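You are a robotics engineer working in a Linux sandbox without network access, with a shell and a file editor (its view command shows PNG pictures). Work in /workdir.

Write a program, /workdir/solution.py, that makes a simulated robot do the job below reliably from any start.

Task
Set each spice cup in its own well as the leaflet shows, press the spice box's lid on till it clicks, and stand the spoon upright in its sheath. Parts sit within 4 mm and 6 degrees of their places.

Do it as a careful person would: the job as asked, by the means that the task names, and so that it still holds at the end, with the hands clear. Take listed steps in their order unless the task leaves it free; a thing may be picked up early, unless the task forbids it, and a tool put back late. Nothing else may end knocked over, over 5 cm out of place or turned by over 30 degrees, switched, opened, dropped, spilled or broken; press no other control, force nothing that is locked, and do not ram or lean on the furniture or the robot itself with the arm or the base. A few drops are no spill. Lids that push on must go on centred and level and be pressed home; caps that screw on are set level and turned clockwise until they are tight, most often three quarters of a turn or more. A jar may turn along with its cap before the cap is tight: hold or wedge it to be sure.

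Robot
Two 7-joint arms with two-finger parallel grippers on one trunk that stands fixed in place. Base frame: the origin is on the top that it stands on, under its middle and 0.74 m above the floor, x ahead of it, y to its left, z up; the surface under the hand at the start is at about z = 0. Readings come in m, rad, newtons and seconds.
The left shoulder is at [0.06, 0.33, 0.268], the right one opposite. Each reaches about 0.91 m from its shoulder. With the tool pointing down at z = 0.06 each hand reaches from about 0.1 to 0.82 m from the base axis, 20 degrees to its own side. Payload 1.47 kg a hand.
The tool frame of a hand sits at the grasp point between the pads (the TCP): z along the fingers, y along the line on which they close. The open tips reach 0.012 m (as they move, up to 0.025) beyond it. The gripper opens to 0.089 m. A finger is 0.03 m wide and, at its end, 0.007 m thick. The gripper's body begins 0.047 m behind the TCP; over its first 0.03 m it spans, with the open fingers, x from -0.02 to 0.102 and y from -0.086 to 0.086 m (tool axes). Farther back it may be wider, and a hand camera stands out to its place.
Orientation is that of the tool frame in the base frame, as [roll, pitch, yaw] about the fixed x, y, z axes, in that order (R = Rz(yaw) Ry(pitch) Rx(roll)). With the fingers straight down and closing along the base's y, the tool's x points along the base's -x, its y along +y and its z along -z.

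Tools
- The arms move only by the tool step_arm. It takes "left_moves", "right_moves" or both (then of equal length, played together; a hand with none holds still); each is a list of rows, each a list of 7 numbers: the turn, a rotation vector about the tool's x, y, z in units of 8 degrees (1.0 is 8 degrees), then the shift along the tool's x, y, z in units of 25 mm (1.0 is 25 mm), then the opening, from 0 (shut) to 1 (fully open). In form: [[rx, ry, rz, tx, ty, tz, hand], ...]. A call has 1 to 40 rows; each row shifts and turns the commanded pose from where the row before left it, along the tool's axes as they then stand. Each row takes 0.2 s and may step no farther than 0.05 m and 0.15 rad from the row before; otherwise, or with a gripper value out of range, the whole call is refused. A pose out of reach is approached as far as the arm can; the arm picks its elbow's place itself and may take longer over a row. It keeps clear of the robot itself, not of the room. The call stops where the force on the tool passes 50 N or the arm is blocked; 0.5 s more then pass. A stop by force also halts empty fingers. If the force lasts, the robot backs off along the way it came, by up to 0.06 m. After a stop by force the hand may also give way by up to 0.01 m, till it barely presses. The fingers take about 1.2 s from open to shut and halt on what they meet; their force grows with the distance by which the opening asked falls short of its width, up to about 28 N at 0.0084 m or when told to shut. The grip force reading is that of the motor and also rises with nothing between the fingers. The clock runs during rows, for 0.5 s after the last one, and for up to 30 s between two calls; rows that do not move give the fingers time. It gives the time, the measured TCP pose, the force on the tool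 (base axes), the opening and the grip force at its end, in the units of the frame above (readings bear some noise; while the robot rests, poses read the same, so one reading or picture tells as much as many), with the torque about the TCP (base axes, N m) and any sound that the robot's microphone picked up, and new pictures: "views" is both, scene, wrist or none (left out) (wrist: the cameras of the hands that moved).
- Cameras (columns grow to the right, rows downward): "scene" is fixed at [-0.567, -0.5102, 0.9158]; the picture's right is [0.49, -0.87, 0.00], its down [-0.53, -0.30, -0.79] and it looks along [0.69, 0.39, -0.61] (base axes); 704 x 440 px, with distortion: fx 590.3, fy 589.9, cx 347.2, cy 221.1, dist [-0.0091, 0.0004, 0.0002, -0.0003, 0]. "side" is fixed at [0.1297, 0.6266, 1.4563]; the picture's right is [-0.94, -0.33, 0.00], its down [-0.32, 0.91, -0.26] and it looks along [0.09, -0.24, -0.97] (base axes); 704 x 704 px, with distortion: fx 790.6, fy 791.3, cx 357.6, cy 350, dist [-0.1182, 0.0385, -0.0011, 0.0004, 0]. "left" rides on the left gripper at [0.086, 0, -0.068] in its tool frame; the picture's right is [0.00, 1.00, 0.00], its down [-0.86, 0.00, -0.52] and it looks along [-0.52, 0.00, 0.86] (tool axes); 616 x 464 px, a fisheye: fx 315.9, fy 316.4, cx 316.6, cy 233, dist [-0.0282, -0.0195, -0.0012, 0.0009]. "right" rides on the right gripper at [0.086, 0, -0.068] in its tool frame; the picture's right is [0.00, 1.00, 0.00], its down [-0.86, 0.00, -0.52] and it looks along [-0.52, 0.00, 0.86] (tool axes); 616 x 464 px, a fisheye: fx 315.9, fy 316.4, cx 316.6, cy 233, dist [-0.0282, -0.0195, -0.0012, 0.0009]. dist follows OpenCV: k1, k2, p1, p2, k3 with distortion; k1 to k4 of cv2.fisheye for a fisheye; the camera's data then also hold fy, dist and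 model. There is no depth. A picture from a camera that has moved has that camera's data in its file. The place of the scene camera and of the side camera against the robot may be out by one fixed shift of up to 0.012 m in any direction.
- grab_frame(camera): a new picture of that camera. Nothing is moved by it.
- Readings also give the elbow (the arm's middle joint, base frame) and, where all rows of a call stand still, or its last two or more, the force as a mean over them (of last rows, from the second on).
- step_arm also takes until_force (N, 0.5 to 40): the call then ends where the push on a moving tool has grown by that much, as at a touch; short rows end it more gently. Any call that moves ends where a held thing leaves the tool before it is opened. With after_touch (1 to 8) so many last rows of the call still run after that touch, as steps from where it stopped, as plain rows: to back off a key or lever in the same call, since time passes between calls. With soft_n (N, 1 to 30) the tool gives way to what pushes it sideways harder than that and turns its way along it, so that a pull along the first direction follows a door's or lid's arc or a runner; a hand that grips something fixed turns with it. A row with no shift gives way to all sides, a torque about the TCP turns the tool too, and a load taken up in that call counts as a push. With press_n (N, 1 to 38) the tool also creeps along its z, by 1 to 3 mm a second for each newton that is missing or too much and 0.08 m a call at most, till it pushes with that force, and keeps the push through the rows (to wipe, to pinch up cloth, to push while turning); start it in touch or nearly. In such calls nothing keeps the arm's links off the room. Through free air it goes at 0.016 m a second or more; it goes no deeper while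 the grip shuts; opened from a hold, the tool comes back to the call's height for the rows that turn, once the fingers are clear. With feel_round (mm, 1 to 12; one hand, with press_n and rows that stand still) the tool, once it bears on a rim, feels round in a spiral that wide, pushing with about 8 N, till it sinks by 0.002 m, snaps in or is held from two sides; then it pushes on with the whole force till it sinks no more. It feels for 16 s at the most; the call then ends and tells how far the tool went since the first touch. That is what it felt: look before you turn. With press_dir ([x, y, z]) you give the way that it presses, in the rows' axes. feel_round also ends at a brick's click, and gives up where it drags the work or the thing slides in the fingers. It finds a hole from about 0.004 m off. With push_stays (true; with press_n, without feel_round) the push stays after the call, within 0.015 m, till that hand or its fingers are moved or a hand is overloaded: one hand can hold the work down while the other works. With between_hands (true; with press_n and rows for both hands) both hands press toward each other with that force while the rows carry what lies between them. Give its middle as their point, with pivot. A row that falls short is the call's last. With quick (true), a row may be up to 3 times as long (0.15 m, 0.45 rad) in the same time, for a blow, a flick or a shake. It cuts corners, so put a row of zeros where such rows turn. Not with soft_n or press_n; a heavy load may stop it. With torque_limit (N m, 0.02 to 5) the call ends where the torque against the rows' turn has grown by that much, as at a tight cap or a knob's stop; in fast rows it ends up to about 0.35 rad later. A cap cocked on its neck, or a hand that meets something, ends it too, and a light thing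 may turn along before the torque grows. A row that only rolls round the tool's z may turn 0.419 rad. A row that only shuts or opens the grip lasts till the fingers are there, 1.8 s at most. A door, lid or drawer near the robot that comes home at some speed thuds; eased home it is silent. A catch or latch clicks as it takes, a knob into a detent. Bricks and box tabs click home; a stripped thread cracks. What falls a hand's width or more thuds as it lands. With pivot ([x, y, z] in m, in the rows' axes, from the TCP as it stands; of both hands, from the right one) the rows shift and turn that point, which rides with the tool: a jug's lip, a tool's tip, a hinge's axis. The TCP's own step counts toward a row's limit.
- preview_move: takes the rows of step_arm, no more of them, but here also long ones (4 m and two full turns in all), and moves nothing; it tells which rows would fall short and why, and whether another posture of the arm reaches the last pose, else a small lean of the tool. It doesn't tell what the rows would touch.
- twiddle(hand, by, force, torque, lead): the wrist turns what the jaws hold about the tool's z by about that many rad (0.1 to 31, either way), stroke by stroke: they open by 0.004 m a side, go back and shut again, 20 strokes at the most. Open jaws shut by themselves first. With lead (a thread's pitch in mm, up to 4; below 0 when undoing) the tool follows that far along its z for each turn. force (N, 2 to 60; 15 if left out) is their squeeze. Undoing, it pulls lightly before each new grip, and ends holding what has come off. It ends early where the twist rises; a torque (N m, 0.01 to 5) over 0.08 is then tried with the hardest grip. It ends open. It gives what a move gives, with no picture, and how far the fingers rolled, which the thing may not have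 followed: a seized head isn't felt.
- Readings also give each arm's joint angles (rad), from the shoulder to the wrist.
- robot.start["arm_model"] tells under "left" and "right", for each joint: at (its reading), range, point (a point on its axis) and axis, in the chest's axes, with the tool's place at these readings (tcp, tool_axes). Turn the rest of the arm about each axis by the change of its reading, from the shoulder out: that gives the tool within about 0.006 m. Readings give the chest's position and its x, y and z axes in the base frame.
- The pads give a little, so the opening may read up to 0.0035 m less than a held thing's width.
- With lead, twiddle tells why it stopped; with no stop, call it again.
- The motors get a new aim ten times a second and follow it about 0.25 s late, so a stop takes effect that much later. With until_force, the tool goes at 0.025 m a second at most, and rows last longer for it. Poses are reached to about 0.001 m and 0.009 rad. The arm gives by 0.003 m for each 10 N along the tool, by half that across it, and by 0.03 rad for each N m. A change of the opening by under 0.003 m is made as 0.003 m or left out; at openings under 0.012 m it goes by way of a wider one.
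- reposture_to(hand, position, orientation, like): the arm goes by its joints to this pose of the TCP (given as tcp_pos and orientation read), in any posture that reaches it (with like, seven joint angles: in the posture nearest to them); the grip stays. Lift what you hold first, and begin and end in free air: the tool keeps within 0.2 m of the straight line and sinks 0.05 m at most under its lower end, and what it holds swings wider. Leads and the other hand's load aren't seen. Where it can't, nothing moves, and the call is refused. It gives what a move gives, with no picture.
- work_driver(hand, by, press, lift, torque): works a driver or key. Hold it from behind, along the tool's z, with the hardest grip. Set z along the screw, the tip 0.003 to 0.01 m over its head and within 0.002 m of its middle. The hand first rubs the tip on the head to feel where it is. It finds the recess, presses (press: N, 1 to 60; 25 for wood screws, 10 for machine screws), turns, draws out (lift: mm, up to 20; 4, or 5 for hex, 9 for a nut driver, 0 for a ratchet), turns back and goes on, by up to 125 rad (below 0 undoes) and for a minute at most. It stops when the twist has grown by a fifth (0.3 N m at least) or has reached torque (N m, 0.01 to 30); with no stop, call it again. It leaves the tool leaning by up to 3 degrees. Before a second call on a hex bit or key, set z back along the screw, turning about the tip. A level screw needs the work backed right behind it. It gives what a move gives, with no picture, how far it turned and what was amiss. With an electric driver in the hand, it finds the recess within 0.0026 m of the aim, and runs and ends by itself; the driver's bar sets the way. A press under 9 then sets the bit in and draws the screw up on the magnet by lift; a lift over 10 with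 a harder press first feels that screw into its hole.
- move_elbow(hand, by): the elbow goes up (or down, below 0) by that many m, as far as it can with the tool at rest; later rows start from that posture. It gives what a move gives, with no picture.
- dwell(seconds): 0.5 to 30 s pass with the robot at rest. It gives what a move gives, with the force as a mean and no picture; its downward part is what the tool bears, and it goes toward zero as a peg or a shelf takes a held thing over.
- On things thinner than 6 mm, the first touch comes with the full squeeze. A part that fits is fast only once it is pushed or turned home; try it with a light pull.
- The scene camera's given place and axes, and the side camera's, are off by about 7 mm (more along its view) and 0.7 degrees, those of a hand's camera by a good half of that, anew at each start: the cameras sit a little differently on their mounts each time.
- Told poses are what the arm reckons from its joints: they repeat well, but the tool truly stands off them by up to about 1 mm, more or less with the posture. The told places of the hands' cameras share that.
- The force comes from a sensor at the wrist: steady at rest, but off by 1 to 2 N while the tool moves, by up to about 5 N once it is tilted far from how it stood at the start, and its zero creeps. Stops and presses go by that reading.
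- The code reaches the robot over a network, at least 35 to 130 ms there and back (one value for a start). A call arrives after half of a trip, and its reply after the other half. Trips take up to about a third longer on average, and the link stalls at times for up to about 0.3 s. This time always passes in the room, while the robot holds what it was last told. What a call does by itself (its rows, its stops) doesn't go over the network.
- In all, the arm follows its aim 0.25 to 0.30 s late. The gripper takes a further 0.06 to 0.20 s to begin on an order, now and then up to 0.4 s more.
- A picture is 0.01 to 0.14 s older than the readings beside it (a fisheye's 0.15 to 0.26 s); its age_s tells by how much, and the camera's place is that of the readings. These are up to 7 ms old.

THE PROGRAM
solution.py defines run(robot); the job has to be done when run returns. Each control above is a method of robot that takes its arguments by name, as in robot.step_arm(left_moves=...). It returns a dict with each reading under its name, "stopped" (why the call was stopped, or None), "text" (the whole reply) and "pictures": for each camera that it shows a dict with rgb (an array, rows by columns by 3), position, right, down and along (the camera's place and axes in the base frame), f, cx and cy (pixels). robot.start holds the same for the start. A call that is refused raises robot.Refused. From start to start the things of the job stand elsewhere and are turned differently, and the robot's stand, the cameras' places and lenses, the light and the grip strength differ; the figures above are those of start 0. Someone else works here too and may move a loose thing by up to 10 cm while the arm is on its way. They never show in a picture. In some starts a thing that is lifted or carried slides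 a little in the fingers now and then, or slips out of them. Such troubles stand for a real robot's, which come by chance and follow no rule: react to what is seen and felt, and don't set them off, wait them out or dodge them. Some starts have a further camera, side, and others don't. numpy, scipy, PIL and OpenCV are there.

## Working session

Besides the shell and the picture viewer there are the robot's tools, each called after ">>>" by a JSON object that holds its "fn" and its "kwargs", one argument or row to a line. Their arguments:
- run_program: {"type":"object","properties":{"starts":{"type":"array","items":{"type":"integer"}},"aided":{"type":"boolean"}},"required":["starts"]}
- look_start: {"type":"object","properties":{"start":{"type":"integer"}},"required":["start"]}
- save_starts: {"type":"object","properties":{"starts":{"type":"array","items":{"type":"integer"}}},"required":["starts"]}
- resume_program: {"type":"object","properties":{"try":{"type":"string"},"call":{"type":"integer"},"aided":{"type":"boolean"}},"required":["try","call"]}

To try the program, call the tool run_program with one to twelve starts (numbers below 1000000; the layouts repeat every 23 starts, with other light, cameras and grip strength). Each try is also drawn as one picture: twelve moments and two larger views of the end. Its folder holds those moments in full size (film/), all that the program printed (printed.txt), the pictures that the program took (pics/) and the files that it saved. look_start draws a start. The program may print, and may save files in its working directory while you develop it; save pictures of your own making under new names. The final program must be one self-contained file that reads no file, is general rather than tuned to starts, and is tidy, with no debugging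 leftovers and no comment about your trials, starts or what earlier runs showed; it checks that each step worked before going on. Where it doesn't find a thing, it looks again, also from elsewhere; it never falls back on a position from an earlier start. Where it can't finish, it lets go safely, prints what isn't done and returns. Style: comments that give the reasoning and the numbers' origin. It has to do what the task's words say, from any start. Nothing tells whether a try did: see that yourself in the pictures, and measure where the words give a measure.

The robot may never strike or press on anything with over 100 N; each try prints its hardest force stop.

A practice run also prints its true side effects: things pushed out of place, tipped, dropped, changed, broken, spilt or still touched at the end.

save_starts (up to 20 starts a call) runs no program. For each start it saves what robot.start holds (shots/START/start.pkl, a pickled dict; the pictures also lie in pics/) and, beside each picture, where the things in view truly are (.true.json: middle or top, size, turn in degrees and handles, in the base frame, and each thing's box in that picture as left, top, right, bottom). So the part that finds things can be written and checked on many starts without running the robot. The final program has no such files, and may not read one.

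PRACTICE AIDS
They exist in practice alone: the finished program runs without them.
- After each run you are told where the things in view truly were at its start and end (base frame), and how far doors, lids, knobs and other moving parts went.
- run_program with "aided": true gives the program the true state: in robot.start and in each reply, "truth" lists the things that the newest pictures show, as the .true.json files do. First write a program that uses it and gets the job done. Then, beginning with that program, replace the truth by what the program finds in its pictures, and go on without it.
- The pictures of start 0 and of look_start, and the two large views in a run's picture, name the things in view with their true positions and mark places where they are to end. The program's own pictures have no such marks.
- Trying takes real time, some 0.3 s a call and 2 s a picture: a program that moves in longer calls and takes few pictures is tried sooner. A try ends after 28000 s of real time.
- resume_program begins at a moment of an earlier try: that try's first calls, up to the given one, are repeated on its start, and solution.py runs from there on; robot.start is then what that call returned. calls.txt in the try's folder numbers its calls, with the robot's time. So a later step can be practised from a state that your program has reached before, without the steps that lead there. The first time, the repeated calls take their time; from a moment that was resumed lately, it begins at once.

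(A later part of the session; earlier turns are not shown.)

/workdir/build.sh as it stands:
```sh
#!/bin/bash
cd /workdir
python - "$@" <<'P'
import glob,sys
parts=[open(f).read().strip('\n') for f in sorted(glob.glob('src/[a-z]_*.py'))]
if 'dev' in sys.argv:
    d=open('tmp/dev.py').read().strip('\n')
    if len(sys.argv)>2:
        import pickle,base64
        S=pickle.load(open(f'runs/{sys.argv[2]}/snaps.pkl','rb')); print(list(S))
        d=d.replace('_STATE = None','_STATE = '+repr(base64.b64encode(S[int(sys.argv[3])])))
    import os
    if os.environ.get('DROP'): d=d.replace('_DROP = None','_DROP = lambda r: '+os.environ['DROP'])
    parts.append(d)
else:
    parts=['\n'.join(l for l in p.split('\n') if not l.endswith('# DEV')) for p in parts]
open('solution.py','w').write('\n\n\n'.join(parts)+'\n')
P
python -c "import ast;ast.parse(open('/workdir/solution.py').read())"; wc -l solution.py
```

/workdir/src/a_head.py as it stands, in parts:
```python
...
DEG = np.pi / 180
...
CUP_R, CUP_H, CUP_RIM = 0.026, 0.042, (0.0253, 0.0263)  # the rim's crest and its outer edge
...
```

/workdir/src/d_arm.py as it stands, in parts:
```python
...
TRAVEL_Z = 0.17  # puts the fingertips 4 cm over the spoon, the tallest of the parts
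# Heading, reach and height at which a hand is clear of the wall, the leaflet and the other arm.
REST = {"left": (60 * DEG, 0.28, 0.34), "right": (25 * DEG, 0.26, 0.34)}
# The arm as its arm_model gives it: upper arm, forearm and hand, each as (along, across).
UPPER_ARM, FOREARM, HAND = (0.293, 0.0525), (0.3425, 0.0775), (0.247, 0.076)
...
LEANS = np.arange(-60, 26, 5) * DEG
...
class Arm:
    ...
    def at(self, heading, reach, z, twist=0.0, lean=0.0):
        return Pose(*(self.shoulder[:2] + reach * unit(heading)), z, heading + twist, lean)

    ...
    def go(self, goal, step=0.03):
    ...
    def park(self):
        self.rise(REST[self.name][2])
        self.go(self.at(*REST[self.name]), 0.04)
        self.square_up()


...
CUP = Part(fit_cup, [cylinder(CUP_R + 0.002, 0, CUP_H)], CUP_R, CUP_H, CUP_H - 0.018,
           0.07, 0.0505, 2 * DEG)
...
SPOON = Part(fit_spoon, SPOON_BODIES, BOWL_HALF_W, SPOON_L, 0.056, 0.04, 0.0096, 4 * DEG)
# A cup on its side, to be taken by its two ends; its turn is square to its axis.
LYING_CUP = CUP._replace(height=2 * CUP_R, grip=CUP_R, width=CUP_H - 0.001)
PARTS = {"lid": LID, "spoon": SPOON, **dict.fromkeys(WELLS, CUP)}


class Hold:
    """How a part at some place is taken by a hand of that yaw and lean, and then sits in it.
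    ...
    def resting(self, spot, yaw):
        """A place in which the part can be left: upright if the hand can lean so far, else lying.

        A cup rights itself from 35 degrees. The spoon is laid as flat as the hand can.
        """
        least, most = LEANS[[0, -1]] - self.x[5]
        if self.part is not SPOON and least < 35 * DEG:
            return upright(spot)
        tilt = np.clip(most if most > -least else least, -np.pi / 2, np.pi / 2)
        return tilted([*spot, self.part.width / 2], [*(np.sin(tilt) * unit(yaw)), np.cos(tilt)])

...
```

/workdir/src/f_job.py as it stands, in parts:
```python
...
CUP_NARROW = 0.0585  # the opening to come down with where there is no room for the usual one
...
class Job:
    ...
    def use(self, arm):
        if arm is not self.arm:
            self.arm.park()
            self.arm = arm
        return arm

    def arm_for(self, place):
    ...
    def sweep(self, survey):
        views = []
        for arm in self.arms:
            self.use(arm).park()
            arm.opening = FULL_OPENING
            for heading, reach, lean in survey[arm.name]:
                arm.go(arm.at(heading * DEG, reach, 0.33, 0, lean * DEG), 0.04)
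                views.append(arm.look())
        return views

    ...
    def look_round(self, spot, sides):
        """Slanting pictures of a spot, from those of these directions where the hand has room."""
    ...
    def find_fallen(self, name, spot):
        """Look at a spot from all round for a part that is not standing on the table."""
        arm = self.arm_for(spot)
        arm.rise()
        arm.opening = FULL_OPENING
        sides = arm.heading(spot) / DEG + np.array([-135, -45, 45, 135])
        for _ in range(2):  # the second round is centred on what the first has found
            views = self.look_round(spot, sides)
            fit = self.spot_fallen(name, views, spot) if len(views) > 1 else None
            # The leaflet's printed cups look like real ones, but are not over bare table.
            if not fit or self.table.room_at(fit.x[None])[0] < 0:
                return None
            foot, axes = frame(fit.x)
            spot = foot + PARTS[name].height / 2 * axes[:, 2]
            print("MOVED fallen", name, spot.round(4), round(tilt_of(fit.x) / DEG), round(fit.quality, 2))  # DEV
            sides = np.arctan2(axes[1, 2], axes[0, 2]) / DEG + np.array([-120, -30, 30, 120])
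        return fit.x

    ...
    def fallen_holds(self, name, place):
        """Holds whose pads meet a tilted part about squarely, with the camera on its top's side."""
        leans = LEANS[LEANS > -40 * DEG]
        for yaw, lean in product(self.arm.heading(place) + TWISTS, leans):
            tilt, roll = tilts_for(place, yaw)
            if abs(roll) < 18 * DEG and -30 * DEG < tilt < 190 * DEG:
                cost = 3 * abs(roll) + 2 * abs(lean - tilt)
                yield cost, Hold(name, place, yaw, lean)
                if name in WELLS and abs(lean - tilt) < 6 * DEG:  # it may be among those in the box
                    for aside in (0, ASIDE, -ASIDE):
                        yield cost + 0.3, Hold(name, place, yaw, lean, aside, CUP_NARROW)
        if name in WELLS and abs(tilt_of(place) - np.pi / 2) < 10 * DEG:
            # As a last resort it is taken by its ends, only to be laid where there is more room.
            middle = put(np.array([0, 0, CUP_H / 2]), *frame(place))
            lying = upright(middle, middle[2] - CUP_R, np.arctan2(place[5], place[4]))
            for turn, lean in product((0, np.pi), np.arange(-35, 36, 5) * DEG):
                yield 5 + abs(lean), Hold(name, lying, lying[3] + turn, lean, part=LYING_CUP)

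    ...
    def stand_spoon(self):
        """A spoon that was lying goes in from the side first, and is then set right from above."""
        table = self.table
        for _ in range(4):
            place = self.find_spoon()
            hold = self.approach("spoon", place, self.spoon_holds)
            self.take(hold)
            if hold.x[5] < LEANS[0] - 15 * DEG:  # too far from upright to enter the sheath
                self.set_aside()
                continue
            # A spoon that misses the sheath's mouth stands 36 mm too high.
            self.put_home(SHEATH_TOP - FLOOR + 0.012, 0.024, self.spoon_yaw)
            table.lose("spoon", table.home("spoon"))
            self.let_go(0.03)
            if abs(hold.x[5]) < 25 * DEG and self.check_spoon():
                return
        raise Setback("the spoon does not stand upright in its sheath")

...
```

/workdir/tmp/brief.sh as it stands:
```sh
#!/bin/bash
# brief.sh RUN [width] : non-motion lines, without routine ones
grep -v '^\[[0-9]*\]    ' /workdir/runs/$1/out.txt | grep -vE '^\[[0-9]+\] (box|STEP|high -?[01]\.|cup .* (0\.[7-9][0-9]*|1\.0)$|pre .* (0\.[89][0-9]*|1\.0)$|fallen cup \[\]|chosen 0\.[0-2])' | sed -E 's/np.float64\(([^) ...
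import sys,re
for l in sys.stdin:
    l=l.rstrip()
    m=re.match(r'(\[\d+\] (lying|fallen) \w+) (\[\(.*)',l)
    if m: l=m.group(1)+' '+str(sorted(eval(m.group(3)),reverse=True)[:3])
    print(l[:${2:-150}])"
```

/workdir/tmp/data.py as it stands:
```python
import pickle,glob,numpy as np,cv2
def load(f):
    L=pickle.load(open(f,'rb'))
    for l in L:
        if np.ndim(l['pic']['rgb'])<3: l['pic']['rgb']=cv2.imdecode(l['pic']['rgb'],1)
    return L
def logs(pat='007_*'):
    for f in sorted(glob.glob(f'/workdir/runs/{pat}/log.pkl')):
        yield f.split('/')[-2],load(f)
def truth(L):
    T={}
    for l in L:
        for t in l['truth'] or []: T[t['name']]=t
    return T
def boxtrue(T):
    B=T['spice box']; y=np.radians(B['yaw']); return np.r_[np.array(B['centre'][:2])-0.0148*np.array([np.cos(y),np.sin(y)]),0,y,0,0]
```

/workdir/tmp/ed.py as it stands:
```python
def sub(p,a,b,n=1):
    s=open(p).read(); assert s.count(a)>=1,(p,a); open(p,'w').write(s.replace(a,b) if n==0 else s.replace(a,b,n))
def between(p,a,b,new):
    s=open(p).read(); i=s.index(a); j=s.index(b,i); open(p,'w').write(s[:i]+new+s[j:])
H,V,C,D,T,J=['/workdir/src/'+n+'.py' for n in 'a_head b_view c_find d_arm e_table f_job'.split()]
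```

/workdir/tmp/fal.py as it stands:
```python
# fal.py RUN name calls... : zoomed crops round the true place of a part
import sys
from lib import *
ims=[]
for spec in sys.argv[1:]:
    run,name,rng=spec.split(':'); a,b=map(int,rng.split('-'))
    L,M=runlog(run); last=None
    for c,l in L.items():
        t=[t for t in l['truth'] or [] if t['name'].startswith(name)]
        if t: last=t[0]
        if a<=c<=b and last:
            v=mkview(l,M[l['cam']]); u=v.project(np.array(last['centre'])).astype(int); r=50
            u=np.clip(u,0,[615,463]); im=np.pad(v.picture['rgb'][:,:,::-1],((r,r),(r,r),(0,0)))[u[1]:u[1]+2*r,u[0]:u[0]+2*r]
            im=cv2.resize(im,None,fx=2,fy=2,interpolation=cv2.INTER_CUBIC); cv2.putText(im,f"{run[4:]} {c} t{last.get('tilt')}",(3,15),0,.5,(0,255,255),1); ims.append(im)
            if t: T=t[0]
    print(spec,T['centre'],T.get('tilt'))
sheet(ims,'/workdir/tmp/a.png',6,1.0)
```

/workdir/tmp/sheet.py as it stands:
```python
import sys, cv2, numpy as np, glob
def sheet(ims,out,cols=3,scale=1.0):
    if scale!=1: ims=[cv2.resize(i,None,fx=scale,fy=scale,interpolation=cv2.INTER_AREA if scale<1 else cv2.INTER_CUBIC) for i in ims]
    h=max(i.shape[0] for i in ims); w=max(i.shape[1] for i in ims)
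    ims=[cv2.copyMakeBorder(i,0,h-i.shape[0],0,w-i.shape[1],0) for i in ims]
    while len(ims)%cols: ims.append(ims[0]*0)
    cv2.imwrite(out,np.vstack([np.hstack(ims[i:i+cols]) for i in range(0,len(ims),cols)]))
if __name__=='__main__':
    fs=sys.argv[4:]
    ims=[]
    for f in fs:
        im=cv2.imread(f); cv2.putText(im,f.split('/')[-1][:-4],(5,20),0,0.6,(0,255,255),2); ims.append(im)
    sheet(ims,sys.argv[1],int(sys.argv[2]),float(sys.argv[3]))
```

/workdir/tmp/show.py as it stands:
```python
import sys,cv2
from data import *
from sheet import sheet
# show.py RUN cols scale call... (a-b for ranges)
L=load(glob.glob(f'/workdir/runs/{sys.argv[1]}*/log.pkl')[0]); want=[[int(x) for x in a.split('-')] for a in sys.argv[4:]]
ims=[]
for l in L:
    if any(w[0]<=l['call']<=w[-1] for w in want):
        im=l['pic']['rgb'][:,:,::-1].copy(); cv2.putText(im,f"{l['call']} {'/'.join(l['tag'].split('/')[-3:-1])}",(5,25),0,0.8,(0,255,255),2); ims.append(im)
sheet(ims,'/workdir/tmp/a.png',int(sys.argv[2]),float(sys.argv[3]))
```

View /workdir/runs/027_start6/film.png

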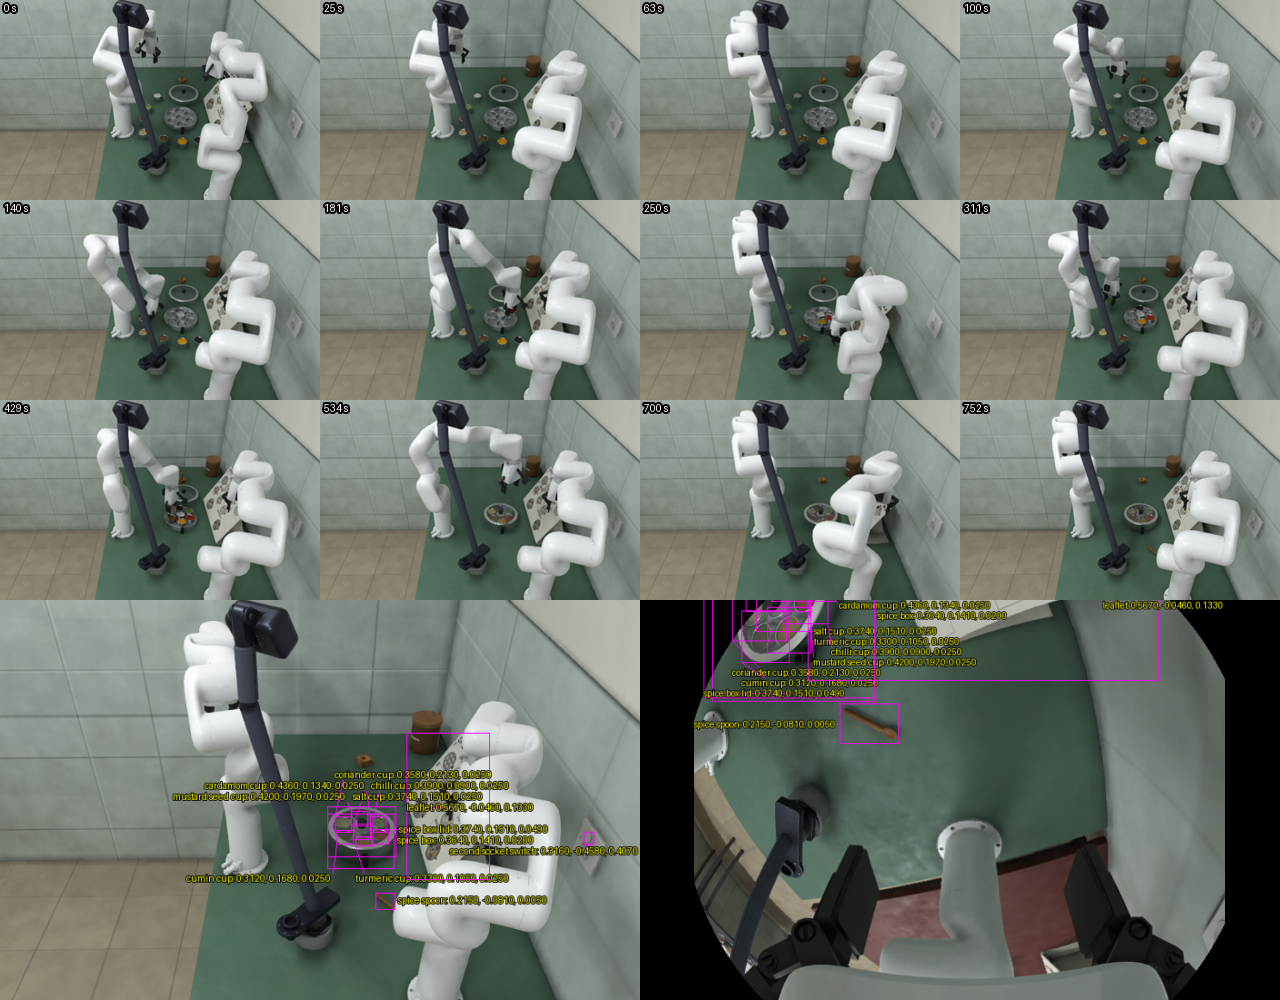

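```bash
cd /workdir; grep -E '^\[(39[2-9])\]' runs/027_start6/out.txt | cut -c1-220; cd tmp; python show.py 027_start13 4 0.55 299-316; grep -E '^\[(54[2-6])\]' ../runs/027_start13/out.txt | cut -c1-200
```

```text
[392]    preview left hand would fall short: row 2, 3 (row 2: the arm would meet the other arm; short by 0.04 m and 0.14 rad; another posture of the arm reaches the la
[393]    preview left hand would fall short: row 2, 3 (row 2: the arm would meet the other arm; short by 0.024 m and 0.07 rad; another posture of the arm reaches the l
[394]    preview left hand would fall short: row 2, 3 (row 2: the arm would meet the other arm; short by 0.041 m and 0.157 rad; another posture of the arm reaches the 
[395]    preview left hand would fall short: row 2 (row 2: the arm would meet the other arm; short by 0.006 m and 0.017 rad; another posture of the arm reaches the las
[396]    preview left hand would fall short: row 2, 3 (row 2: the arm would meet the other arm; short by 0.04 m and 0.14 rad; another posture of the arm reaches the la
[397]    preview left hand would fall short: row 2, 3 (row 2: the arm would meet the other arm; short by 0.024 m and 0.07 rad; another posture of the arm reaches the l
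[398]    preview left hand would fall short: row 2, 3 (row 2: the arm would meet the other arm; short by 0.024 m and 0.07 rad; another posture of the arm reaches the l
[399] chosen 2.79 0 10 0.0 0.04
[542] chosen 9.25 -125 10 0.0 0.04
[543]    stand_spoon/approach/travel/go l t=1041.0 p=[0.4865, 0.2213, 0.1698] w=0.0396 F=[0.1, -0.1, -0.4] J=[0.5, -0.0, -0.3, 2.2, -0.0, 0.9, -2.2]  
[544]    stand_spoon/approach/go l t=1042.3 p=[0.4182, 0.1802, 0.1919] w=0.0396 F=[-0.7, -0.3, 0.1] J=[0.6, -0.3, -0.1, 2.5, -0.3, 0.9, -1.8]  
[545]    stand_spoon/take/go l t=1043.7 p=[0.4254, 0.1867, 0.1435] w=0.0396 F=[0.0, 0.0, 0.1] J=[0.6, -0.2, -0.1, 2.5, -0.3, 0.8, -1.8]  
[546]    stand_spoon/take/feel l t=1047.7 p=[0.4316, 0.1909, 0.1028] w=0.0396 F=[0.2, -0.1, 0.0] J=[0.6, -0.1, -0.2, 2.5, -0.3, 0.6, -1.8] stopped in row 17 (left hand): the force on the tool changed 
[546] Setback: a finger met something at the spoon.
[546] STEP 10
```

View /workdir/tmp/a.png

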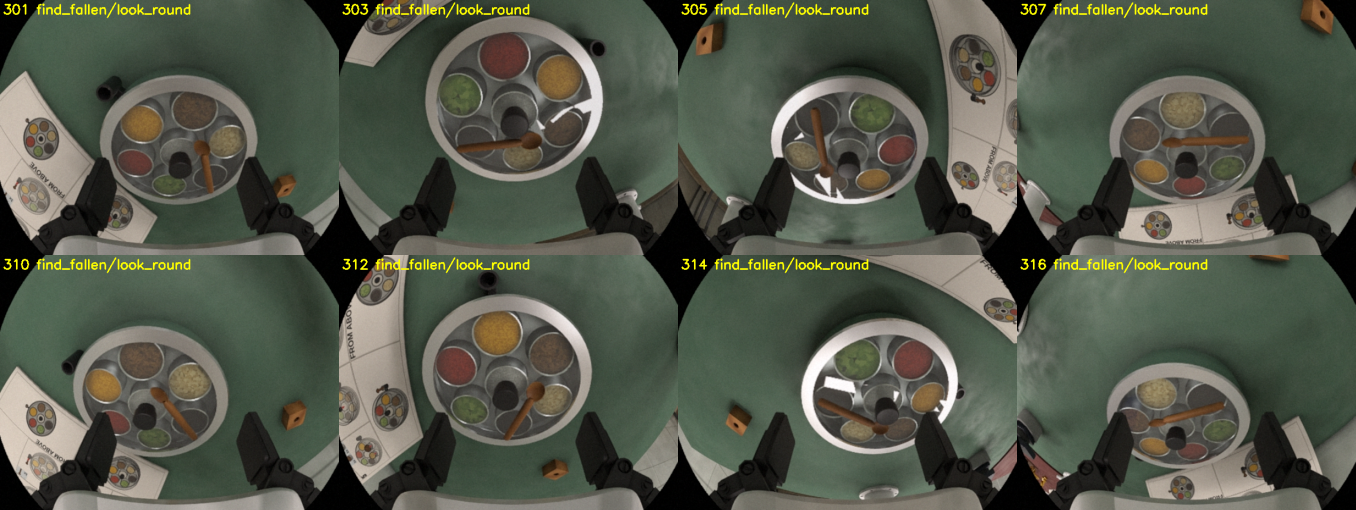

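```bash
cd /workdir; PYTHONPATH=tmp python - <<'E'
from ed import *
sub(D,'''# Heading, reach and height at which a hand is clear of the wall, the leaflet and the other arm.
REST = {"left": (60 * DEG, 0.28, 0.34), "right": (25 * DEG, 0.26, 0.34)}
''','''# Heading, reach and height at which a hand can turn round, clear of the wall and the leaflet,
REST = {"left": (60 * DEG, 0.28, 0.34), "right": (25 * DEG, 0.26, 0.34)}
# and at which it is out of the other's way, even where that one works beyond the middle.
IDLE = {"left": (70 * DEG, 0.28, 0.4), "right": (12 * DEG, 0.26, 0.52)}
''')
sub(J,'''            self.arm.park()
            self.arm = arm
''','''            self.arm.park()
            self.arm.go(self.arm.at(*IDLE[self.arm.name]), 0.04)
            self.arm = arm
''')
sub(D,'''LYING_CUP = CUP._replace(height=2 * CUP_R, grip=CUP_R, width=CUP_H - 0.001)
''','''LYING_CUP = CUP._replace(height=2 * CUP_R, grip=CUP_R, width=CUP_H - 0.001)
# The spoon as it is taken where it lies too close to something for the usual hold.
CRAMPED_SPOON = SPOON._replace(grip=0.02, opening=0.025)
''')
sub(D,"if self.part is not SPOON and least < 35 * DEG:",'if self.name != "spoon" and least < 35 * DEG:')
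sub(J,'''                        yield cost + 0.3, Hold(name, place, yaw, lean, aside, CUP_NARROW)
''','''                        yield cost + 0.3, Hold(name, place, yaw, lean, aside, CUP_NARROW)
                if name == "spoon" and abs(lean) < DEG:
                    yield cost + 0.3, Hold(name, place, yaw, part=CRAMPED_SPOON)
''')
sub(J,'''            if hold.x[5] < LEANS[0] - 15 * DEG:  # too far from upright to enter the sheath
''','''            # Held by its foot, or over 15 degrees short of upright, it cannot enter the sheath.
            if hold.part is CRAMPED_SPOON or hold.x[5] < LEANS[0] - 15 * DEG:
''')
sub(J,'''        for _ in range(2):  # the second round is centred on what the first has found
            views = self.look_round(spot, sides)
''','''        views = []
        for _ in range(2):  # the second round is centred on what the first has found
            # The spoon is carved out of its views, and the more of them the better.
            views = self.look_round(spot, sides) + (views if name == "spoon" else [])
''')
E
sed -n '/def free_spots/,/return/p' src/e_table.py
DROP='{"spoon":[(r.uniform(0.05,1),r.uniform(-8,8),r.uniform(-8,8),0,0)], "cumin":[(r.uniform(0.75,1),r.uniform(-5,5),r.uniform(-5,5),0,0)], "turmeric":[(r.uniform(0.75,1),r.uniform(-5,5),r.uniform(-5,5),0,0)]}' ./build.sh dev
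```

```text
    def free_spots(self, arm, radius):
        """The best places on the arm's side to set down such a part, each with a cost."""
        spots = GRID[::6, ::6].reshape(-1, 2)
        posts = self.posts()
        gap = (distance(spots[:, None], posts) - posts[:, 2]).min(1) - radius
        reach = distance(spots, arm.shoulder)
        lack = sum(np.maximum(0, want) for want in
                   (0.05 - gap, radius + 0.07 - self.room_at(spots), 0.25 - reach, reach - 0.6,
                    0.16 - spots[:, 0], -np.sign(arm.shoulder[1]) * spots[:, 1] - 0.05))
        costs = 20 * lack + distance(spots, arm.pose)
        return [(costs[index], spots[index]) for index in np.argsort(costs)[:50]]
1804 solution.py
```

>>> {"fn": "run_program", "kwargs": {
  "starts": [6,13,14,15,16,17],
  "aided": true
}}

```text
start 6: the program ran to its end; ended at 1005 s after 505 calls; force stops 0; side effects: none; picture: runs/028_start6/film.png
truly, at the start (base frame, m): spice box middle [0.364, 0.141, 0.02], turned -135.0 degrees; salt cup middle [0.422, 0.396, 0.021], turned 100.0 degrees; turmeric cup middle [0.204, 0.001, 0.021], turned -54.0 degrees; chilli cup middle [0.191, 0.289, 0.021], turned -86.0 degrees; cardamom cup middle [0.286, 0.356, 0.021], turned -52.0 degrees; mustard seed cup middle [0.274, -0.059, 0.021], turned -71.0 degrees; coriander cup middle [0.105, 0.207, 0.021], turned 103.0 degrees; cumin cup middle [0.149, 0.089, 0.021], turned 128.0 degrees; spice spoon middle [0.719, 0.421, 0.055], turned -106.0 degrees; spice box lid middle [0.585, 0.298, 0.027], turned -138.0 degrees; leaflet middle [0.567, -0.046, 0.133], turned -134.0 degrees
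truly, at the end (base frame, m): spice box middle [0.364, 0.141, 0.02], turned -135.0 degrees; salt cup middle [0.374, 0.151, 0.025], turned 59.0 degrees; turmeric cup middle [0.328, 0.104, 0.036], turned 29.0 degrees; chilli cup middle [0.391, 0.089, 0.025], turned -155.0 degrees; cardamom cup middle [0.286, 0.356, 0.021], turned -52.0 degrees; mustard seed cup middle [0.274, -0.059, 0.021], turned -71.0 degrees; coriander cup middle [0.105, 0.207, 0.021], turned 103.0 degrees; cumin cup middle [0.149, 0.089, 0.021], turned 128.0 degrees; spice spoon middle [0.719, 0.421, 0.055], turned -106.0 degrees; spice box lid middle [0.585, 0.298, 0.027], turned -138.0 degrees; second socket switch middle [0.316, -0.458, 0.407], turned to -7.0 degrees (shut -7.0, open 7.0)
truly, parts that move: second socket switch turns from -7 (shut) to 7 (open) degrees: -7 at the start, -7 to -7 on the way, -7 at the end
cpu 100 [503] Not done: setting the turmeric in its well; setting th 6 setbacks

start 13: the program ran to its end; ended at 887 s after 418 calls; force stops 0; side effects: none; picture: runs/028_start13/film.png
truly, at the start (base frame, m): spice box middle [0.429, 0.149, 0.02], turned -119.0 degrees; salt cup middle [0.338, 0.332, 0.021], turned 162.0 degrees; turmeric cup middle [0.308, 0.011, 0.021], turned -135.0 degrees; chilli cup middle [0.175, 0.036, 0.021], turned -38.0 degrees; cardamom cup middle [0.379, 0.521, 0.021], turned -15.0 degrees; mustard seed cup middle [0.043, -0.149, 0.021], turned -165.0 degrees; coriander cup middle [0.176, 0.241, 0.021], turned -68.0 degrees; cumin cup middle [0.083, 0.054, 0.021], turned -149.0 degrees; spice spoon middle [0.504, 0.432, 0.055], turned -164.0 degrees; spice box lid middle [0.642, 0.321, 0.027], turned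 -140.0 degrees; leaflet middle [0.593, -0.042, 0.133], turned -135.0 degrees; spoon stand middle [0.504, 0.432, 0.014], turned -164.0 degrees
truly, at the end (base frame, m): spice box middle [0.429, 0.149, 0.02], turned -119.0 degrees; salt cup middle [0.437, 0.162, 0.025], turned 137.0 degrees; turmeric cup middle [0.407, 0.107, 0.034], turned -26.0 degrees; chilli cup middle [0.468, 0.106, 0.025], turned 142.0 degrees; cardamom cup middle [0.379, 0.521, 0.021], turned -15.0 degrees; mustard seed cup middle [0.043, -0.149, 0.021], turned -165.0 degrees; coriander cup middle [0.176, 0.241, 0.021], turned -68.0 degrees; cumin cup middle [0.083, 0.054, 0.021], turned -149.0 degrees; spice spoon middle [0.504, 0.432, 0.055], turned -164.0 degrees; spice box lid middle [0.642, 0.321, 0.027], turned -140.0 degrees; second socket switch middle [0.316, -0.458, 0.407], turned to -7.0 degrees (shut -7.0, open 7.0)
truly, parts that move: second socket switch turns from -7 (shut) to 7 (open) degrees: -7 at the start, -7 to -7 on the way, -7 at the end
cpu 77 [414] Not done: setting the turmeric in its well; setting th 6 setbacks

start 14: the program ran to its end; ended at 1002 s after 497 calls; force stops 0; side effects: none; picture: runs/028_start14/film.png
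truly, at the start (base frame, m): spice box middle [0.373, 0.126, 0.02], turned -137.0 degrees; salt cup middle [0.485, 0.537, 0.021], turned -108.0 degrees; turmeric cup middle [0.09, -0.161, 0.021], turned -110.0 degrees; chilli cup middle [0.251, 0.012, 0.021], turned 50.0 degrees; cardamom cup middle [0.288, 0.326, 0.021], turned -14.0 degrees; mustard seed cup middle [0.27, -0.136, 0.021], turned 45.0 degrees; coriander cup middle [0.136, 0.142, 0.021], turned 106.0 degrees; cumin cup middle [0.143, -0.076, 0.021], turned -119.0 degrees; spice spoon middle [0.623, 0.507, 0.055], turned -140.0 degrees; spice box lid middle [0.566, 0.306, 0.027], turned -140.0 degrees; leaflet middle [0.536, -0.074, 0.133], turned -136.0 degrees; spoon stand middle [0.623, 0.507, 0.014], turned -140.0 degrees
truly, at the end (base frame, m): spice box middle [0.373, 0.126, 0.02], turned -137.0 degrees; salt cup middle [0.383, 0.135, 0.025], turned -165.0 degrees; turmeric cup middle [0.336, 0.092, 0.037], turned -77.0 degrees; chilli cup middle [0.398, 0.074, 0.025], turned 52.0 degrees; cardamom cup middle [0.288, 0.326, 0.021], turned -14.0 degrees; mustard seed cup middle [0.27, -0.136, 0.021], turned 45.0 degrees; coriander cup middle [0.136, 0.142, 0.021], turned 106.0 degrees; cumin cup middle [0.143, -0.076, 0.021], turned -119.0 degrees; spice spoon middle [0.623, 0.507, 0.055], turned -140.0 degrees; spice box lid middle [0.566, 0.306, 0.027], turned -140.0 degrees; second socket switch middle [0.316, -0.458, 0.407], turned to -7.0 degrees (shut -7.0, open 7.0)
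truly, parts that move: second socket switch turns from -7 (shut) to 7 (open) degrees: -7 at the start, -7 to -7 on the way, -7 at the end
cpu 91 [495] Not done: setting the turmeric in its well; setting th 6 setbacks

start 15: the program ran to its end; ended at 1009 s after 522 calls; force stops 0; side effects: none; picture: runs/028_start15/film.png
truly, at the start (base frame, m): spice box middle [0.388, 0.142, 0.02], turned -136.0 degrees; salt cup middle [0.35, 0.455, 0.021], turned -131.0 degrees; turmeric cup middle [0.105, -0.039, 0.021], turned -11.0 degrees; chilli cup middle [0.159, 0.04, 0.021], turned 5.0 degrees; cardamom cup middle [0.264, 0.325, 0.021], turned 172.0 degrees; mustard seed cup middle [0.3, -0.079, 0.021], turned 27.0 degrees; coriander cup middle [0.16, 0.235, 0.021], turned -37.0 degrees; cumin cup middle [0.156, -0.106, 0.021], turned -58.0 degrees; spice spoon middle [0.503, 0.549, 0.055], turned -168.0 degrees; spice box lid middle [0.598, 0.3, 0.027], turned -135.0 degrees; leaflet middle [0.576, -0.049, 0.133], turned -136.0 degrees; spoon stand middle [0.503, 0.549, 0.014], turned -168.0 degrees
truly, at the end (base frame, m): spice box middle [0.389, 0.142, 0.02], turned -136.0 degrees; salt cup middle [0.399, 0.152, 0.025], turned 178.0 degrees; turmeric cup middle [0.352, 0.107, 0.025], turned 26.0 degrees; chilli cup middle [0.414, 0.09, 0.025], turned 32.0 degrees; cardamom cup middle [0.461, 0.135, 0.025], turned 158.0 degrees; mustard seed cup middle [0.446, 0.197, 0.025], turned 49.0 degrees; coriander cup middle [0.383, 0.213, 0.025], turned -68.0 degrees; cumin cup middle [0.337, 0.17, 0.025], turned 165.0 degrees; spice spoon middle [0.311, 0.069, 0.055], turned -136.0 degrees; spice box lid middle [0.399, 0.152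, 0.049], turned -159.0 degrees; second socket switch middle [0.316, -0.458, 0.407], turned to -7.0 degrees (shut -7.0, open 7.0); spoon stand middle [0.503, 0.549, 0.014], turned -168.0 degrees
truly, parts that move: second socket switch turns from -7 (shut) to 7 (open) degrees: -7 at the start, -7 to -7 on the way, -7 at the end
cpu 58  4 setbacks

start 16: the program ran to its end; ended at 1089 s after 562 calls; force stops 0; side effects: none; picture: runs/028_start16/film.png
truly, at the start (base frame, m): spice box middle [0.391, 0.103, 0.02], turned 135.0 degrees; salt cup middle [0.359, 0.357, 0.021], turned 127.0 degrees; turmeric cup middle [0.234, 0.184, 0.021], turned 146.0 degrees; chilli cup middle [0.225, 0.303, 0.021], turned -79.0 degrees; cardamom cup middle [0.395, 0.431, 0.021], turned -148.0 degrees; mustard seed cup middle [0.299, -0.094, 0.021], turned -135.0 degrees; coriander cup middle [0.074, 0.138, 0.021], turned 98.0 degrees; cumin cup middle [0.211, -0.043, 0.021], turned -52.0 degrees; spice spoon middle [0.687, 0.429, 0.055], turned -137.0 degrees; spice box lid middle [0.598, 0.3, 0.027], turned -135.0 degrees; leaflet middle [0.585, -0.033, 0.133], turned -134.0 degrees; spoon stand middle [0.687, 0.429, 0.014], turned -137.0 degrees
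truly, at the end (base frame, m): spice box middle [0.391, 0.103, 0.02], turned 135.0 degrees; salt cup middle [0.401, 0.091, 0.025], turned 113.0 degrees; turmeric cup middle [0.355, 0.139, 0.025], turned -98.0 degrees; chilli cup middle [0.34, 0.076, 0.025], turned -67.0 degrees; cardamom cup middle [0.384, 0.03, 0.025], turned 88.0 degrees; mustard seed cup middle [0.447, 0.047, 0.025], turned -55.0 degrees; coriander cup middle [0.463, 0.108, 0.025], turned 170.0 degrees; cumin cup middle [0.418, 0.154, 0.025], turned 23.0 degrees; spice spoon middle [0.315, 0.179, 0.055], turned 136.0 degrees; spice box lid middle [0.401, 0.093, 0.049], turned -126.0 degrees; second socket switch middle [0.316, -0.458, 0.407], turned to -7.0 degrees (shut -7.0, open 7.0)
truly, parts that move: second socket switch turns from -7 (shut) to 7 (open) degrees: -7 at the start, -7 to -7 on the way, -7 at the end
cpu 68  3 setbacks

start 17: the program ran to its end; ended at 1627 s after 769 calls; force stops 0; side effects: none; picture: runs/028_start17/film.png
truly, at the start (base frame, m): spice box middle [0.371, 0.145, 0.02], turned 143.0 degrees; salt cup middle [0.411, 0.455, 0.021], turned 119.0 degrees; turmeric cup middle [0.214, -0.101, 0.021], turned 94.0 degrees; chilli cup middle [0.239, -0.015, 0.021], turned 137.0 degrees; cardamom cup middle [0.46, 0.569, 0.021], turned -117.0 degrees; mustard seed cup middle [0.268, 0.313, 0.021], turned 38.0 degrees; coriander cup middle [0.163, 0.249, 0.021], turned 50.0 degrees; cumin cup middle [0.075, 0.147, 0.021], turned -135.0 degrees; spice spoon middle [0.626, 0.497, 0.055], turned -152.0 degrees; spice box lid middle [0.598, 0.3, 0.027], turned -135.0 degrees; leaflet middle [0.579, -0.037, 0.133], turned -137.0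 degrees; spoon stand middle [0.626, 0.497, 0.014], turned -152.0 degrees
truly, at the end (base frame, m): spice box middle [0.371, 0.145, 0.02], turned 143.0 degrees; salt cup middle [0.383, 0.136, 0.025], turned 170.0 degrees; turmeric cup middle [0.332, 0.175, 0.025], turned 112.0 degrees; chilli cup middle [0.324, 0.112, 0.025], turned 111.0 degrees; cardamom cup middle [0.432, 0.618, 0.03], turned -115.0 degrees; mustard seed cup middle [0.434, 0.098, 0.025], turned 36.0 degrees; coriander cup middle [0.163, 0.249, 0.021], turned 50.0 degrees; cumin cup middle [0.075, 0.147, 0.021], turned -135.0 degrees; spice spoon middle [0.626, 0.497, 0.055], turned -152.0 degrees; spice box lid middle [0.598, 0.3, 0.027], turned -135.0 degrees; second socket switch middle [0.316, -0.458, 0.407], turned to -7.0 degrees (shut -7.0, open 7.0)
truly, parts that move: second socket switch turns from -7 (shut) to 7 (open) degrees: -7 at the start, -7 to -7 on the way, -7 at the end
cpu 123 [766] Not done: setting the cardamom in its well; setting th 8 setbacks
```

```bash
cd /workdir; for s in 6 13 14 17; do echo == $s; bash tmp/brief.sh 028_start$s 150 | sed -n '/DROP/,$p' | grep -v detour | head -$([ $s = 17 ] && echo 40 || echo 14); done; cd tmp; python fal.py 028_start6:turm:110-135 028_start13:turm:110-135 028_start14:turm:110-135
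```

```text
== 6
[119] MOVED DROP turmeric 0.9 1 5 0 0
[122] Setback: the turmeric slipped out of the fingers.
[127] strays []
[135] fallen cup [(0.8, 0.0, 180), (0.71, 0.0, 90), (0.71, 0.0, 90)]
[144] fallen cup [(0.0, 0.0, 180), (0.0, 0.0, 90), (0.0, 0.0, 90)]
[169] strays [[0.349, 0.274, 0.026]]
[178] fallen cup [(0.0, 0.0, 180), (0.0, 0.0, 90), (0.0, 0.0, 90)]
[201] strays []
[201] Setback: the turmeric is not found.
[205] strays []
[213] fallen cup [(1.0, 0.0, 180), (0.4, 0.0, 90), (0.4, 0.0, 90)]
[222] fallen cup [(0.0, 0.0, 180), (0.0, 0.0, 90), (0.0, 0.0, 90)]
[247] strays [[0.347, 0.275, 0.026]]
[256] fallen cup [(0.0, 0.0, 180), (0.0, 0.0, 90), (0.0, 0.0, 90)]
== 13
[102] MOVED DROP turmeric 0.84 4 4 0 0
[105] Setback: the turmeric slipped out of the fingers.
[110] strays []
[123] fallen cup [(0.68, 0.93, 55), (0.0, 0.0, 180), (0.0, 0.0, 90)]
[123] MOVED fallen turmeric [0.4067 0.1017 0.0259] 55 0.68
[132] fallen cup [(0.55, 0.91, 65), (0.0, 0.0, 180), (0.0, 0.0, 90)]
[141] fallen cup [(0.0, 0.0, 180), (0.0, 0.0, 90), (0.0, 0.0, 90)]
[166] strays [[0.387, 0.259, 0.026]]
[175] fallen cup [(0.0, 0.0, 180), (0.0, 0.0, 90), (0.0, 0.0, 90)]
[198] strays []
[198] Setback: the turmeric is not found.
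[202] strays []
[214] fallen cup [(0.58, 0.91, 65), (0.0, 0.0, 180), (0.0, 0.0, 90)]
[223] fallen cup [(0.53, 0.89, 71), (0.0, 0.0, 180), (0.0, 0.0, 90)]
== 14
[125] MOVED DROP turmeric 0.87 -2 2 0 0
[128] Setback: the turmeric slipped out of the fingers.
[133] strays []
[141] fallen cup [(0.98, 0.01, 90), (0.97, 0.01, 180), (0.96, 0.01, 90)]
[155] fallen cup [(0.0, 0.0, 180), (0.0, 0.0, 90), (0.0, 0.0, 90)]
[180] strays []
[202] strays []
[202] Setback: the turmeric is not found.
[206] strays []
[214] fallen cup [(0.99, 0.01, 180), (0.96, 0.01, 90), (0.95, 0.01, 90)]
[228] fallen cup [(0.0, 0.0, 180), (0.0, 0.0, 90), (0.0, 0.0, 90)]
[252] strays []
[276] strays []
[276] Setback: the turmeric is not found.
== 17
[157] MOVED DROP turmeric 0.86 -4 -3 0 0
[160] Setback: the turmeric slipped out of the fingers.
[167] strays [[0.272, 0.115, 0.026]]
[175] fallen cup [(1.0, 0.73, 97), (0.99, 0.77, 0), (0.99, 0.77, 0)]
[175] MOVED fallen turmeric [0.3202 0.1033 0.0879] 97 1.0
[184] fallen cup [(1.0, 0.69, 87), (1.0, 0.66, 99), (0.55, 0.73, 2)]
[184] MOVED fallen turmeric [0.3257 0.1359 0.0883] 99 1.0
[188] chosen 2.82 -95 25 0.0 0.07
[195] chosen 0.48 60 -60 0.0005287991794005864 0.07
[200] high -4.4
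[209] MOVED turmeric
[214] strays [[0.268, 0.551, 0.026]]
[226] fallen cup [(0.83, 1.0, 90), (0.83, 1.0, 90), (0.65, 1.0, 90)]
[226] MOVED fallen turmeric [0.271  0.5505 0.026 ] 90 0.83
[244] fallen cup [(0.8, 1.0, 90), (0.8, 1.0, 90), (0.58, 1.0, 90)]
[244] MOVED fallen turmeric [0.2711 0.55   0.026 ] 90 0.8
[251] chosen 2.53 -125 25 0.0 0.07
[263] high 2.1
[292] chosen 0.34 0 5 0.0 0.07
[336] pre cardamom [-0.3  0.9] 0.02
[336] Setback: the cardamom is not where it was.
[353] Setback: the cardamom slipped out of the fingers.
[359] strays [[0.44, 0.607, 0.026]]
[372] fallen cup [(0.5, 1.0, 90), (0.5, 1.0, 90), (0.47, 1.0, 90)]
[382] fallen cup [(0.47, 1.0, 90), (0.47, 1.0, 90), (0.47, 1.0, 90)]
[392] fallen cup [(0.0, 0.0, 180), (0.0, 0.0, 90), (0.0, 0.0, 90)]
[417] strays [[0.442, 0.617, 0.026]]
[426] fallen cup [(0.49, 1.0, 90), (0.48, 1.0, 90), (0.45, 1.0, 90)]
[449] strays [[0.44, 0.608, 0.026]]
[457] fallen cup [(0.5, 1.0, 90), (0.5, 1.0, 90), (0.48, 1.0, 90)]
[457] Setback: the cardamom is not found.
[462] strays [[0.44, 0.607, 0.026]]
[470] fallen cup [(0.51, 1.0, 90), (0.5, 1.0, 90), (0.5, 1.0, 90)]
[480] fallen cup [(0.48, 1.0, 90), (0.48, 1.0, 90), (0.47, 1.0, 90)]
[495] fallen cup [(0.0, 0.0, 180), (0.0, 0.0, 90), (0.0, 0.0, 90)]
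[520] strays [[0.442, 0.618, 0.026]]
[529] fallen cup [(0.48, 1.0, 90), (0.46, 1.0, 90), (0.46, 1.0, 90)]
[552] strays [[0.44, 0.609, 0.026]]
[560] fallen cup [(0.5, 1.0, 90), (0.49, 1.0, 90), (0.47, 1.0, 90)]
[560] Setback: the cardamom is not found.
028_start6:turm:110-135 [0.328, 0.104, 0.036] 70
028_start13:turm:110-135 [0.407, 0.107, 0.034] 53
028_start14:turm:110-135 [0.336, 0.092, 0.037] 90
```

View /workdir/tmp/a.png

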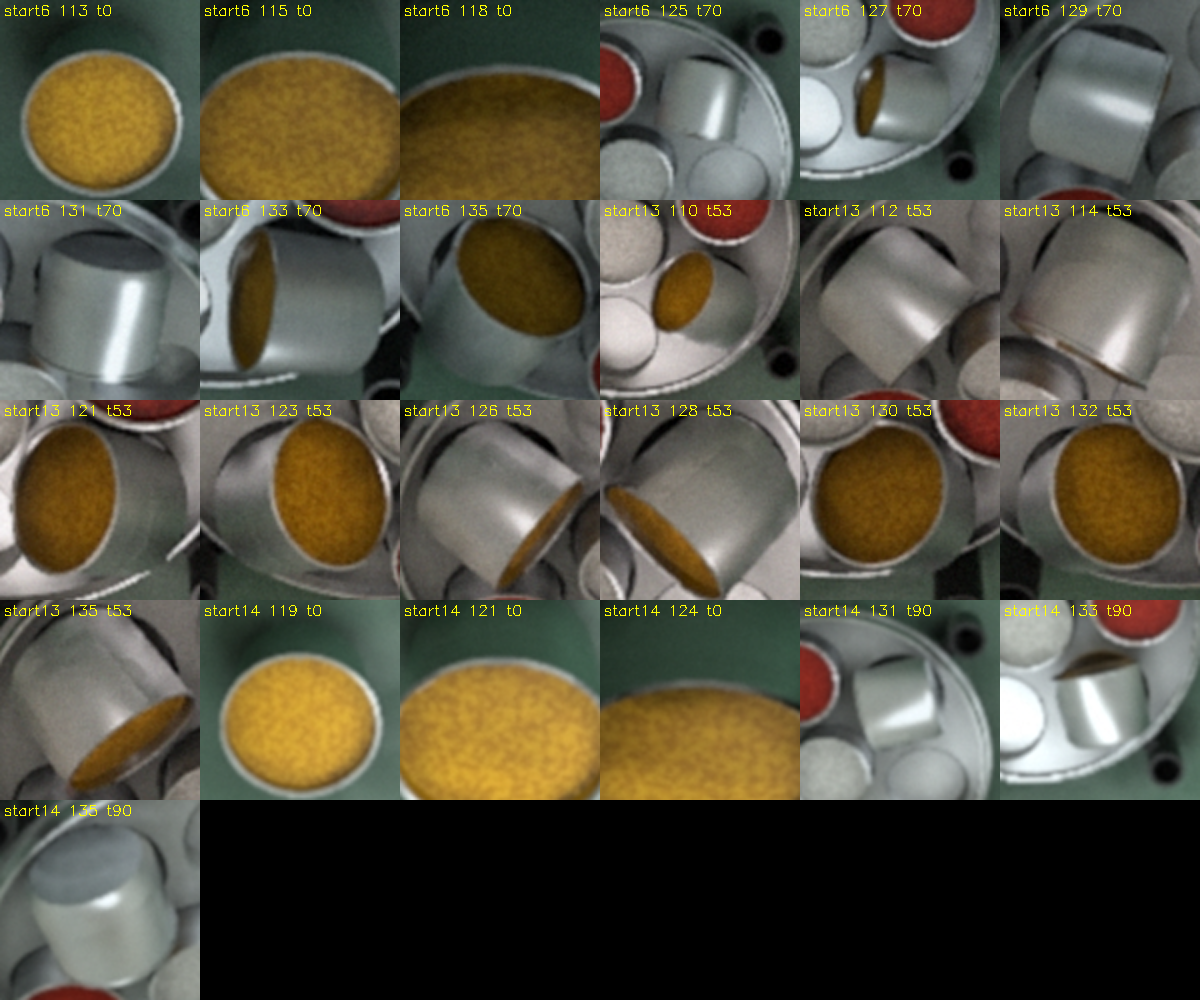

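```bash
cd /workdir; grep -E '^\[(32[8-9]|33[0-9]|34[0-9]|35[0-3])\]' runs/028_start17/out.txt | cut -c1-170 | grep -v preview; cd tmp; python fal.py 028_start17:card:330-384
```

```text
[328]    seat_cup/check_cup/look l t=661.1 p=[0.4264, 0.0984, 0.1398] w=0.0552 F=[-0.3, 0.2, -0.4] J=[0.3, 0.0, 0.3, 2.3, -0.0, 0.8, 0.5]  
[328] cup mustard seed [0.5 0.6] 0.78
[328] STEP 6
[329]    seat_cup/fetch/approach/rise/go l t=662.2 p=[0.4262, 0.0983, 0.1697] w=0.0552 F=[-0.4, 0.4, -0.5] J=[0.3, -0.0, 0.3, 2.3, 0.0, 0.9, 0.4]  
[330]    seat_cup/fetch/approach/travel/go l t=666.2 p=[0.4606, 0.5677, 0.1685] w=0.0552 F=[-0.3, 0.1, -0.3] J=[-0.3, 0.1, -0.3, 2.2, 0.0, 0.9, -0.0]  
[331]    seat_cup/fetch/approach/square_up l t=668.1 p=[0.4605, 0.5676, 0.1685] w=0.0552 F=[-0.3, 0.1, -0.2] J=[-0.3, 0.1, -0.3, 2.2, 0.0, 0.9, -0.0]  
[332] chosen 0.0 0 0 -0.0075 0.07
[333]    seat_cup/fetch/approach/go l t=670.0 p=[0.4654, 0.5732, 0.1568] w=0.0704 F=[-0.5, 0.2, -0.2] J=[-0.3, 0.1, -0.3, 2.1, 0.0, 0.9, -0.0]  
[334]    seat_cup/fetch/look l t=670.9 p=[0.4654, 0.5731, 0.1568] w=0.0704 F=[-0.4, 0.1, -0.1] J=[-0.3, 0.1, -0.3, 2.1, 0.0, 0.9, -0.0]  
[335]    seat_cup/fetch/take/go l t=673.0 p=[0.4664, 0.5726, 0.0795] w=0.0704 F=[-0.3, 0.2, -0.1] J=[-0.3, 0.2, -0.2, 2.2, 0.1, 0.7, -0.1]  
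[336]    seat_cup/fetch/take/look l t=673.8 p=[0.4664, 0.5725, 0.0799] w=0.0704 F=[-0.4, 0.2, -0.1] J=[-0.3, 0.2, -0.2, 2.2, 0.1, 0.7, -0.1]  
[336] pre cardamom [-0.3  0.9] 0.02
[336] Setback: the cardamom is not where it was.
[336] STEP 6
[337]    seat_cup/fetch/search/look_near/rise/go l t=675.3 p=[0.4663, 0.5731, 0.1406] w=0.0704 F=[-0.4, 0.3, -0.3] J=[-0.3, 0.1, -0.3, 2.2, 0.0, 0.9, -0.0]  
[338]    seat_cup/fetch/search/look_near/rise/go l t=677.3 p=[0.4658, 0.5725, 0.3299] w=0.0704 F=[-0.4, 0.2, 0.0] J=[-0.3, -0.0, -0.3, 1.8, -0.0, 1.4, 0.0]  
[339]    seat_cup/fetch/search/look_near/look_down/travel/go l t=679.4 p=[0.4741, 0.5648, 0.33] w=0.0888 F=[-0.3, 0.1, -0.2] J=[-0.3, -0.0, -0.2, 1.8, 0.0, 1.4, -0.8]  
[340]    seat_cup/fetch/search/look_near/look_down/look l t=680.2 p=[0.474, 0.5652, 0.3293] w=0.0888 F=[-0.4, 0.3, -0.2] J=[-0.3, -0.0, -0.2, 1.8, 0.0, 1.4, -0.8]  
[341]    seat_cup/fetch/search/look_near/look_down/travel/go l t=683.6 p=[0.4635, 0.5836, 0.3305] w=0.0888 F=[-0.4, 0.1, -0.3] J=[-0.3, -0.0, -0.3, 1.8, -0.0, 1.4, 0.8]  
[342]    seat_cup/fetch/search/look_near/look_down/look l t=684.5 p=[0.4634, 0.5837, 0.3305] w=0.0888 F=[-0.4, 0.1, -0.3] J=[-0.3, -0.0, -0.3, 1.8, -0.0, 1.4, 0.8]  
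[343]    seat_cup/fetch/approach/travel/go l t=687.6 p=[0.4144, 0.6404, 0.1697] w=0.0888 F=[-0.2, 0.0, -0.4] J=[-0.4, 0.1, -0.3, 2.1, 0.0, 0.9, -0.0]  
[344]    seat_cup/fetch/approach/square_up l t=688.8 p=[0.4145, 0.6408, 0.1695] w=0.0888 F=[-0.3, 0.1, -0.2] J=[-0.6, 0.1, -0.1, 2.1, 0.0, 0.9, -0.0]  
[345] chosen 0.0 0 0 -0.0075 0.07
[346]    seat_cup/fetch/approach/go l t=690.7 p=[0.4198, 0.6446, 0.1567] w=0.07 F=[-0.4, 0.2, 0.0] J=[-0.6, 0.1, -0.1, 2.1, 0.0, 0.9, -0.0]  
[347]    seat_cup/fetch/look l t=691.5 p=[0.4198, 0.6446, 0.1567] w=0.07 F=[-0.5, 0.2, -0.1] J=[-0.6, 0.1, -0.1, 2.1, 0.0, 0.9, -0.0]  
[348]    seat_cup/fetch/take/go l t=693.5 p=[0.4213, 0.6449, 0.0796] w=0.07 F=[-0.3, 0.3, 0.0] J=[-0.7, 0.3, -0.0, 2.2, 0.0, 0.7, -0.0]  
[349]    seat_cup/fetch/take/look l t=694.3 p=[0.4214, 0.6449, 0.0801] w=0.07 F=[-0.4, 0.2, -0.2] J=[-0.7, 0.3, -0.0, 2.2, 0.0, 0.7, -0.0]  
[349] pre cardamom [-0.2 -0.7] 0.98
[350]    seat_cup/fetch/take/feel l t=697.4 p=[0.4211, 0.645, 0.0462] w=0.07 F=[-0.4, 0.2, -0.3] J=[-0.7, 0.3, -0.0, 2.2, 0.0, 0.6, 0.0]  
[351]    seat_cup/fetch/take/grip l t=699.4 p=[0.4212, 0.645, 0.0464] w=0.0512 F=[-0.4, 0.3, 0.0] J=[-0.7, 0.3, -0.0, 2.2, 0.0, 0.6, 0.0]  
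[352]    seat_cup/fetch/take/look l t=700.2 p=[0.4212, 0.645, 0.0464] w=0.0512 F=[-0.4, 0.2, 0.0] J=[-0.7, 0.3, -0.0, 2.2, 0.0, 0.6, 0.0]  
[353]    seat_cup/put_home/carry/lift/go l t=701.9 p=[0.4212, 0.6444, 0.1052] w=0.034 F=[-0.4, 0.1, 0.0] J=[-0.7, 0.2, -0.0, 2.2, 0.0, 0.8, 0.0] stopped in row 4 (left ha
[353] Setback: the cardamom slipped out of the fingers.
[353] STEP 6
028_start17:card:330-384 [0.432, 0.618, 0.03] 53
```

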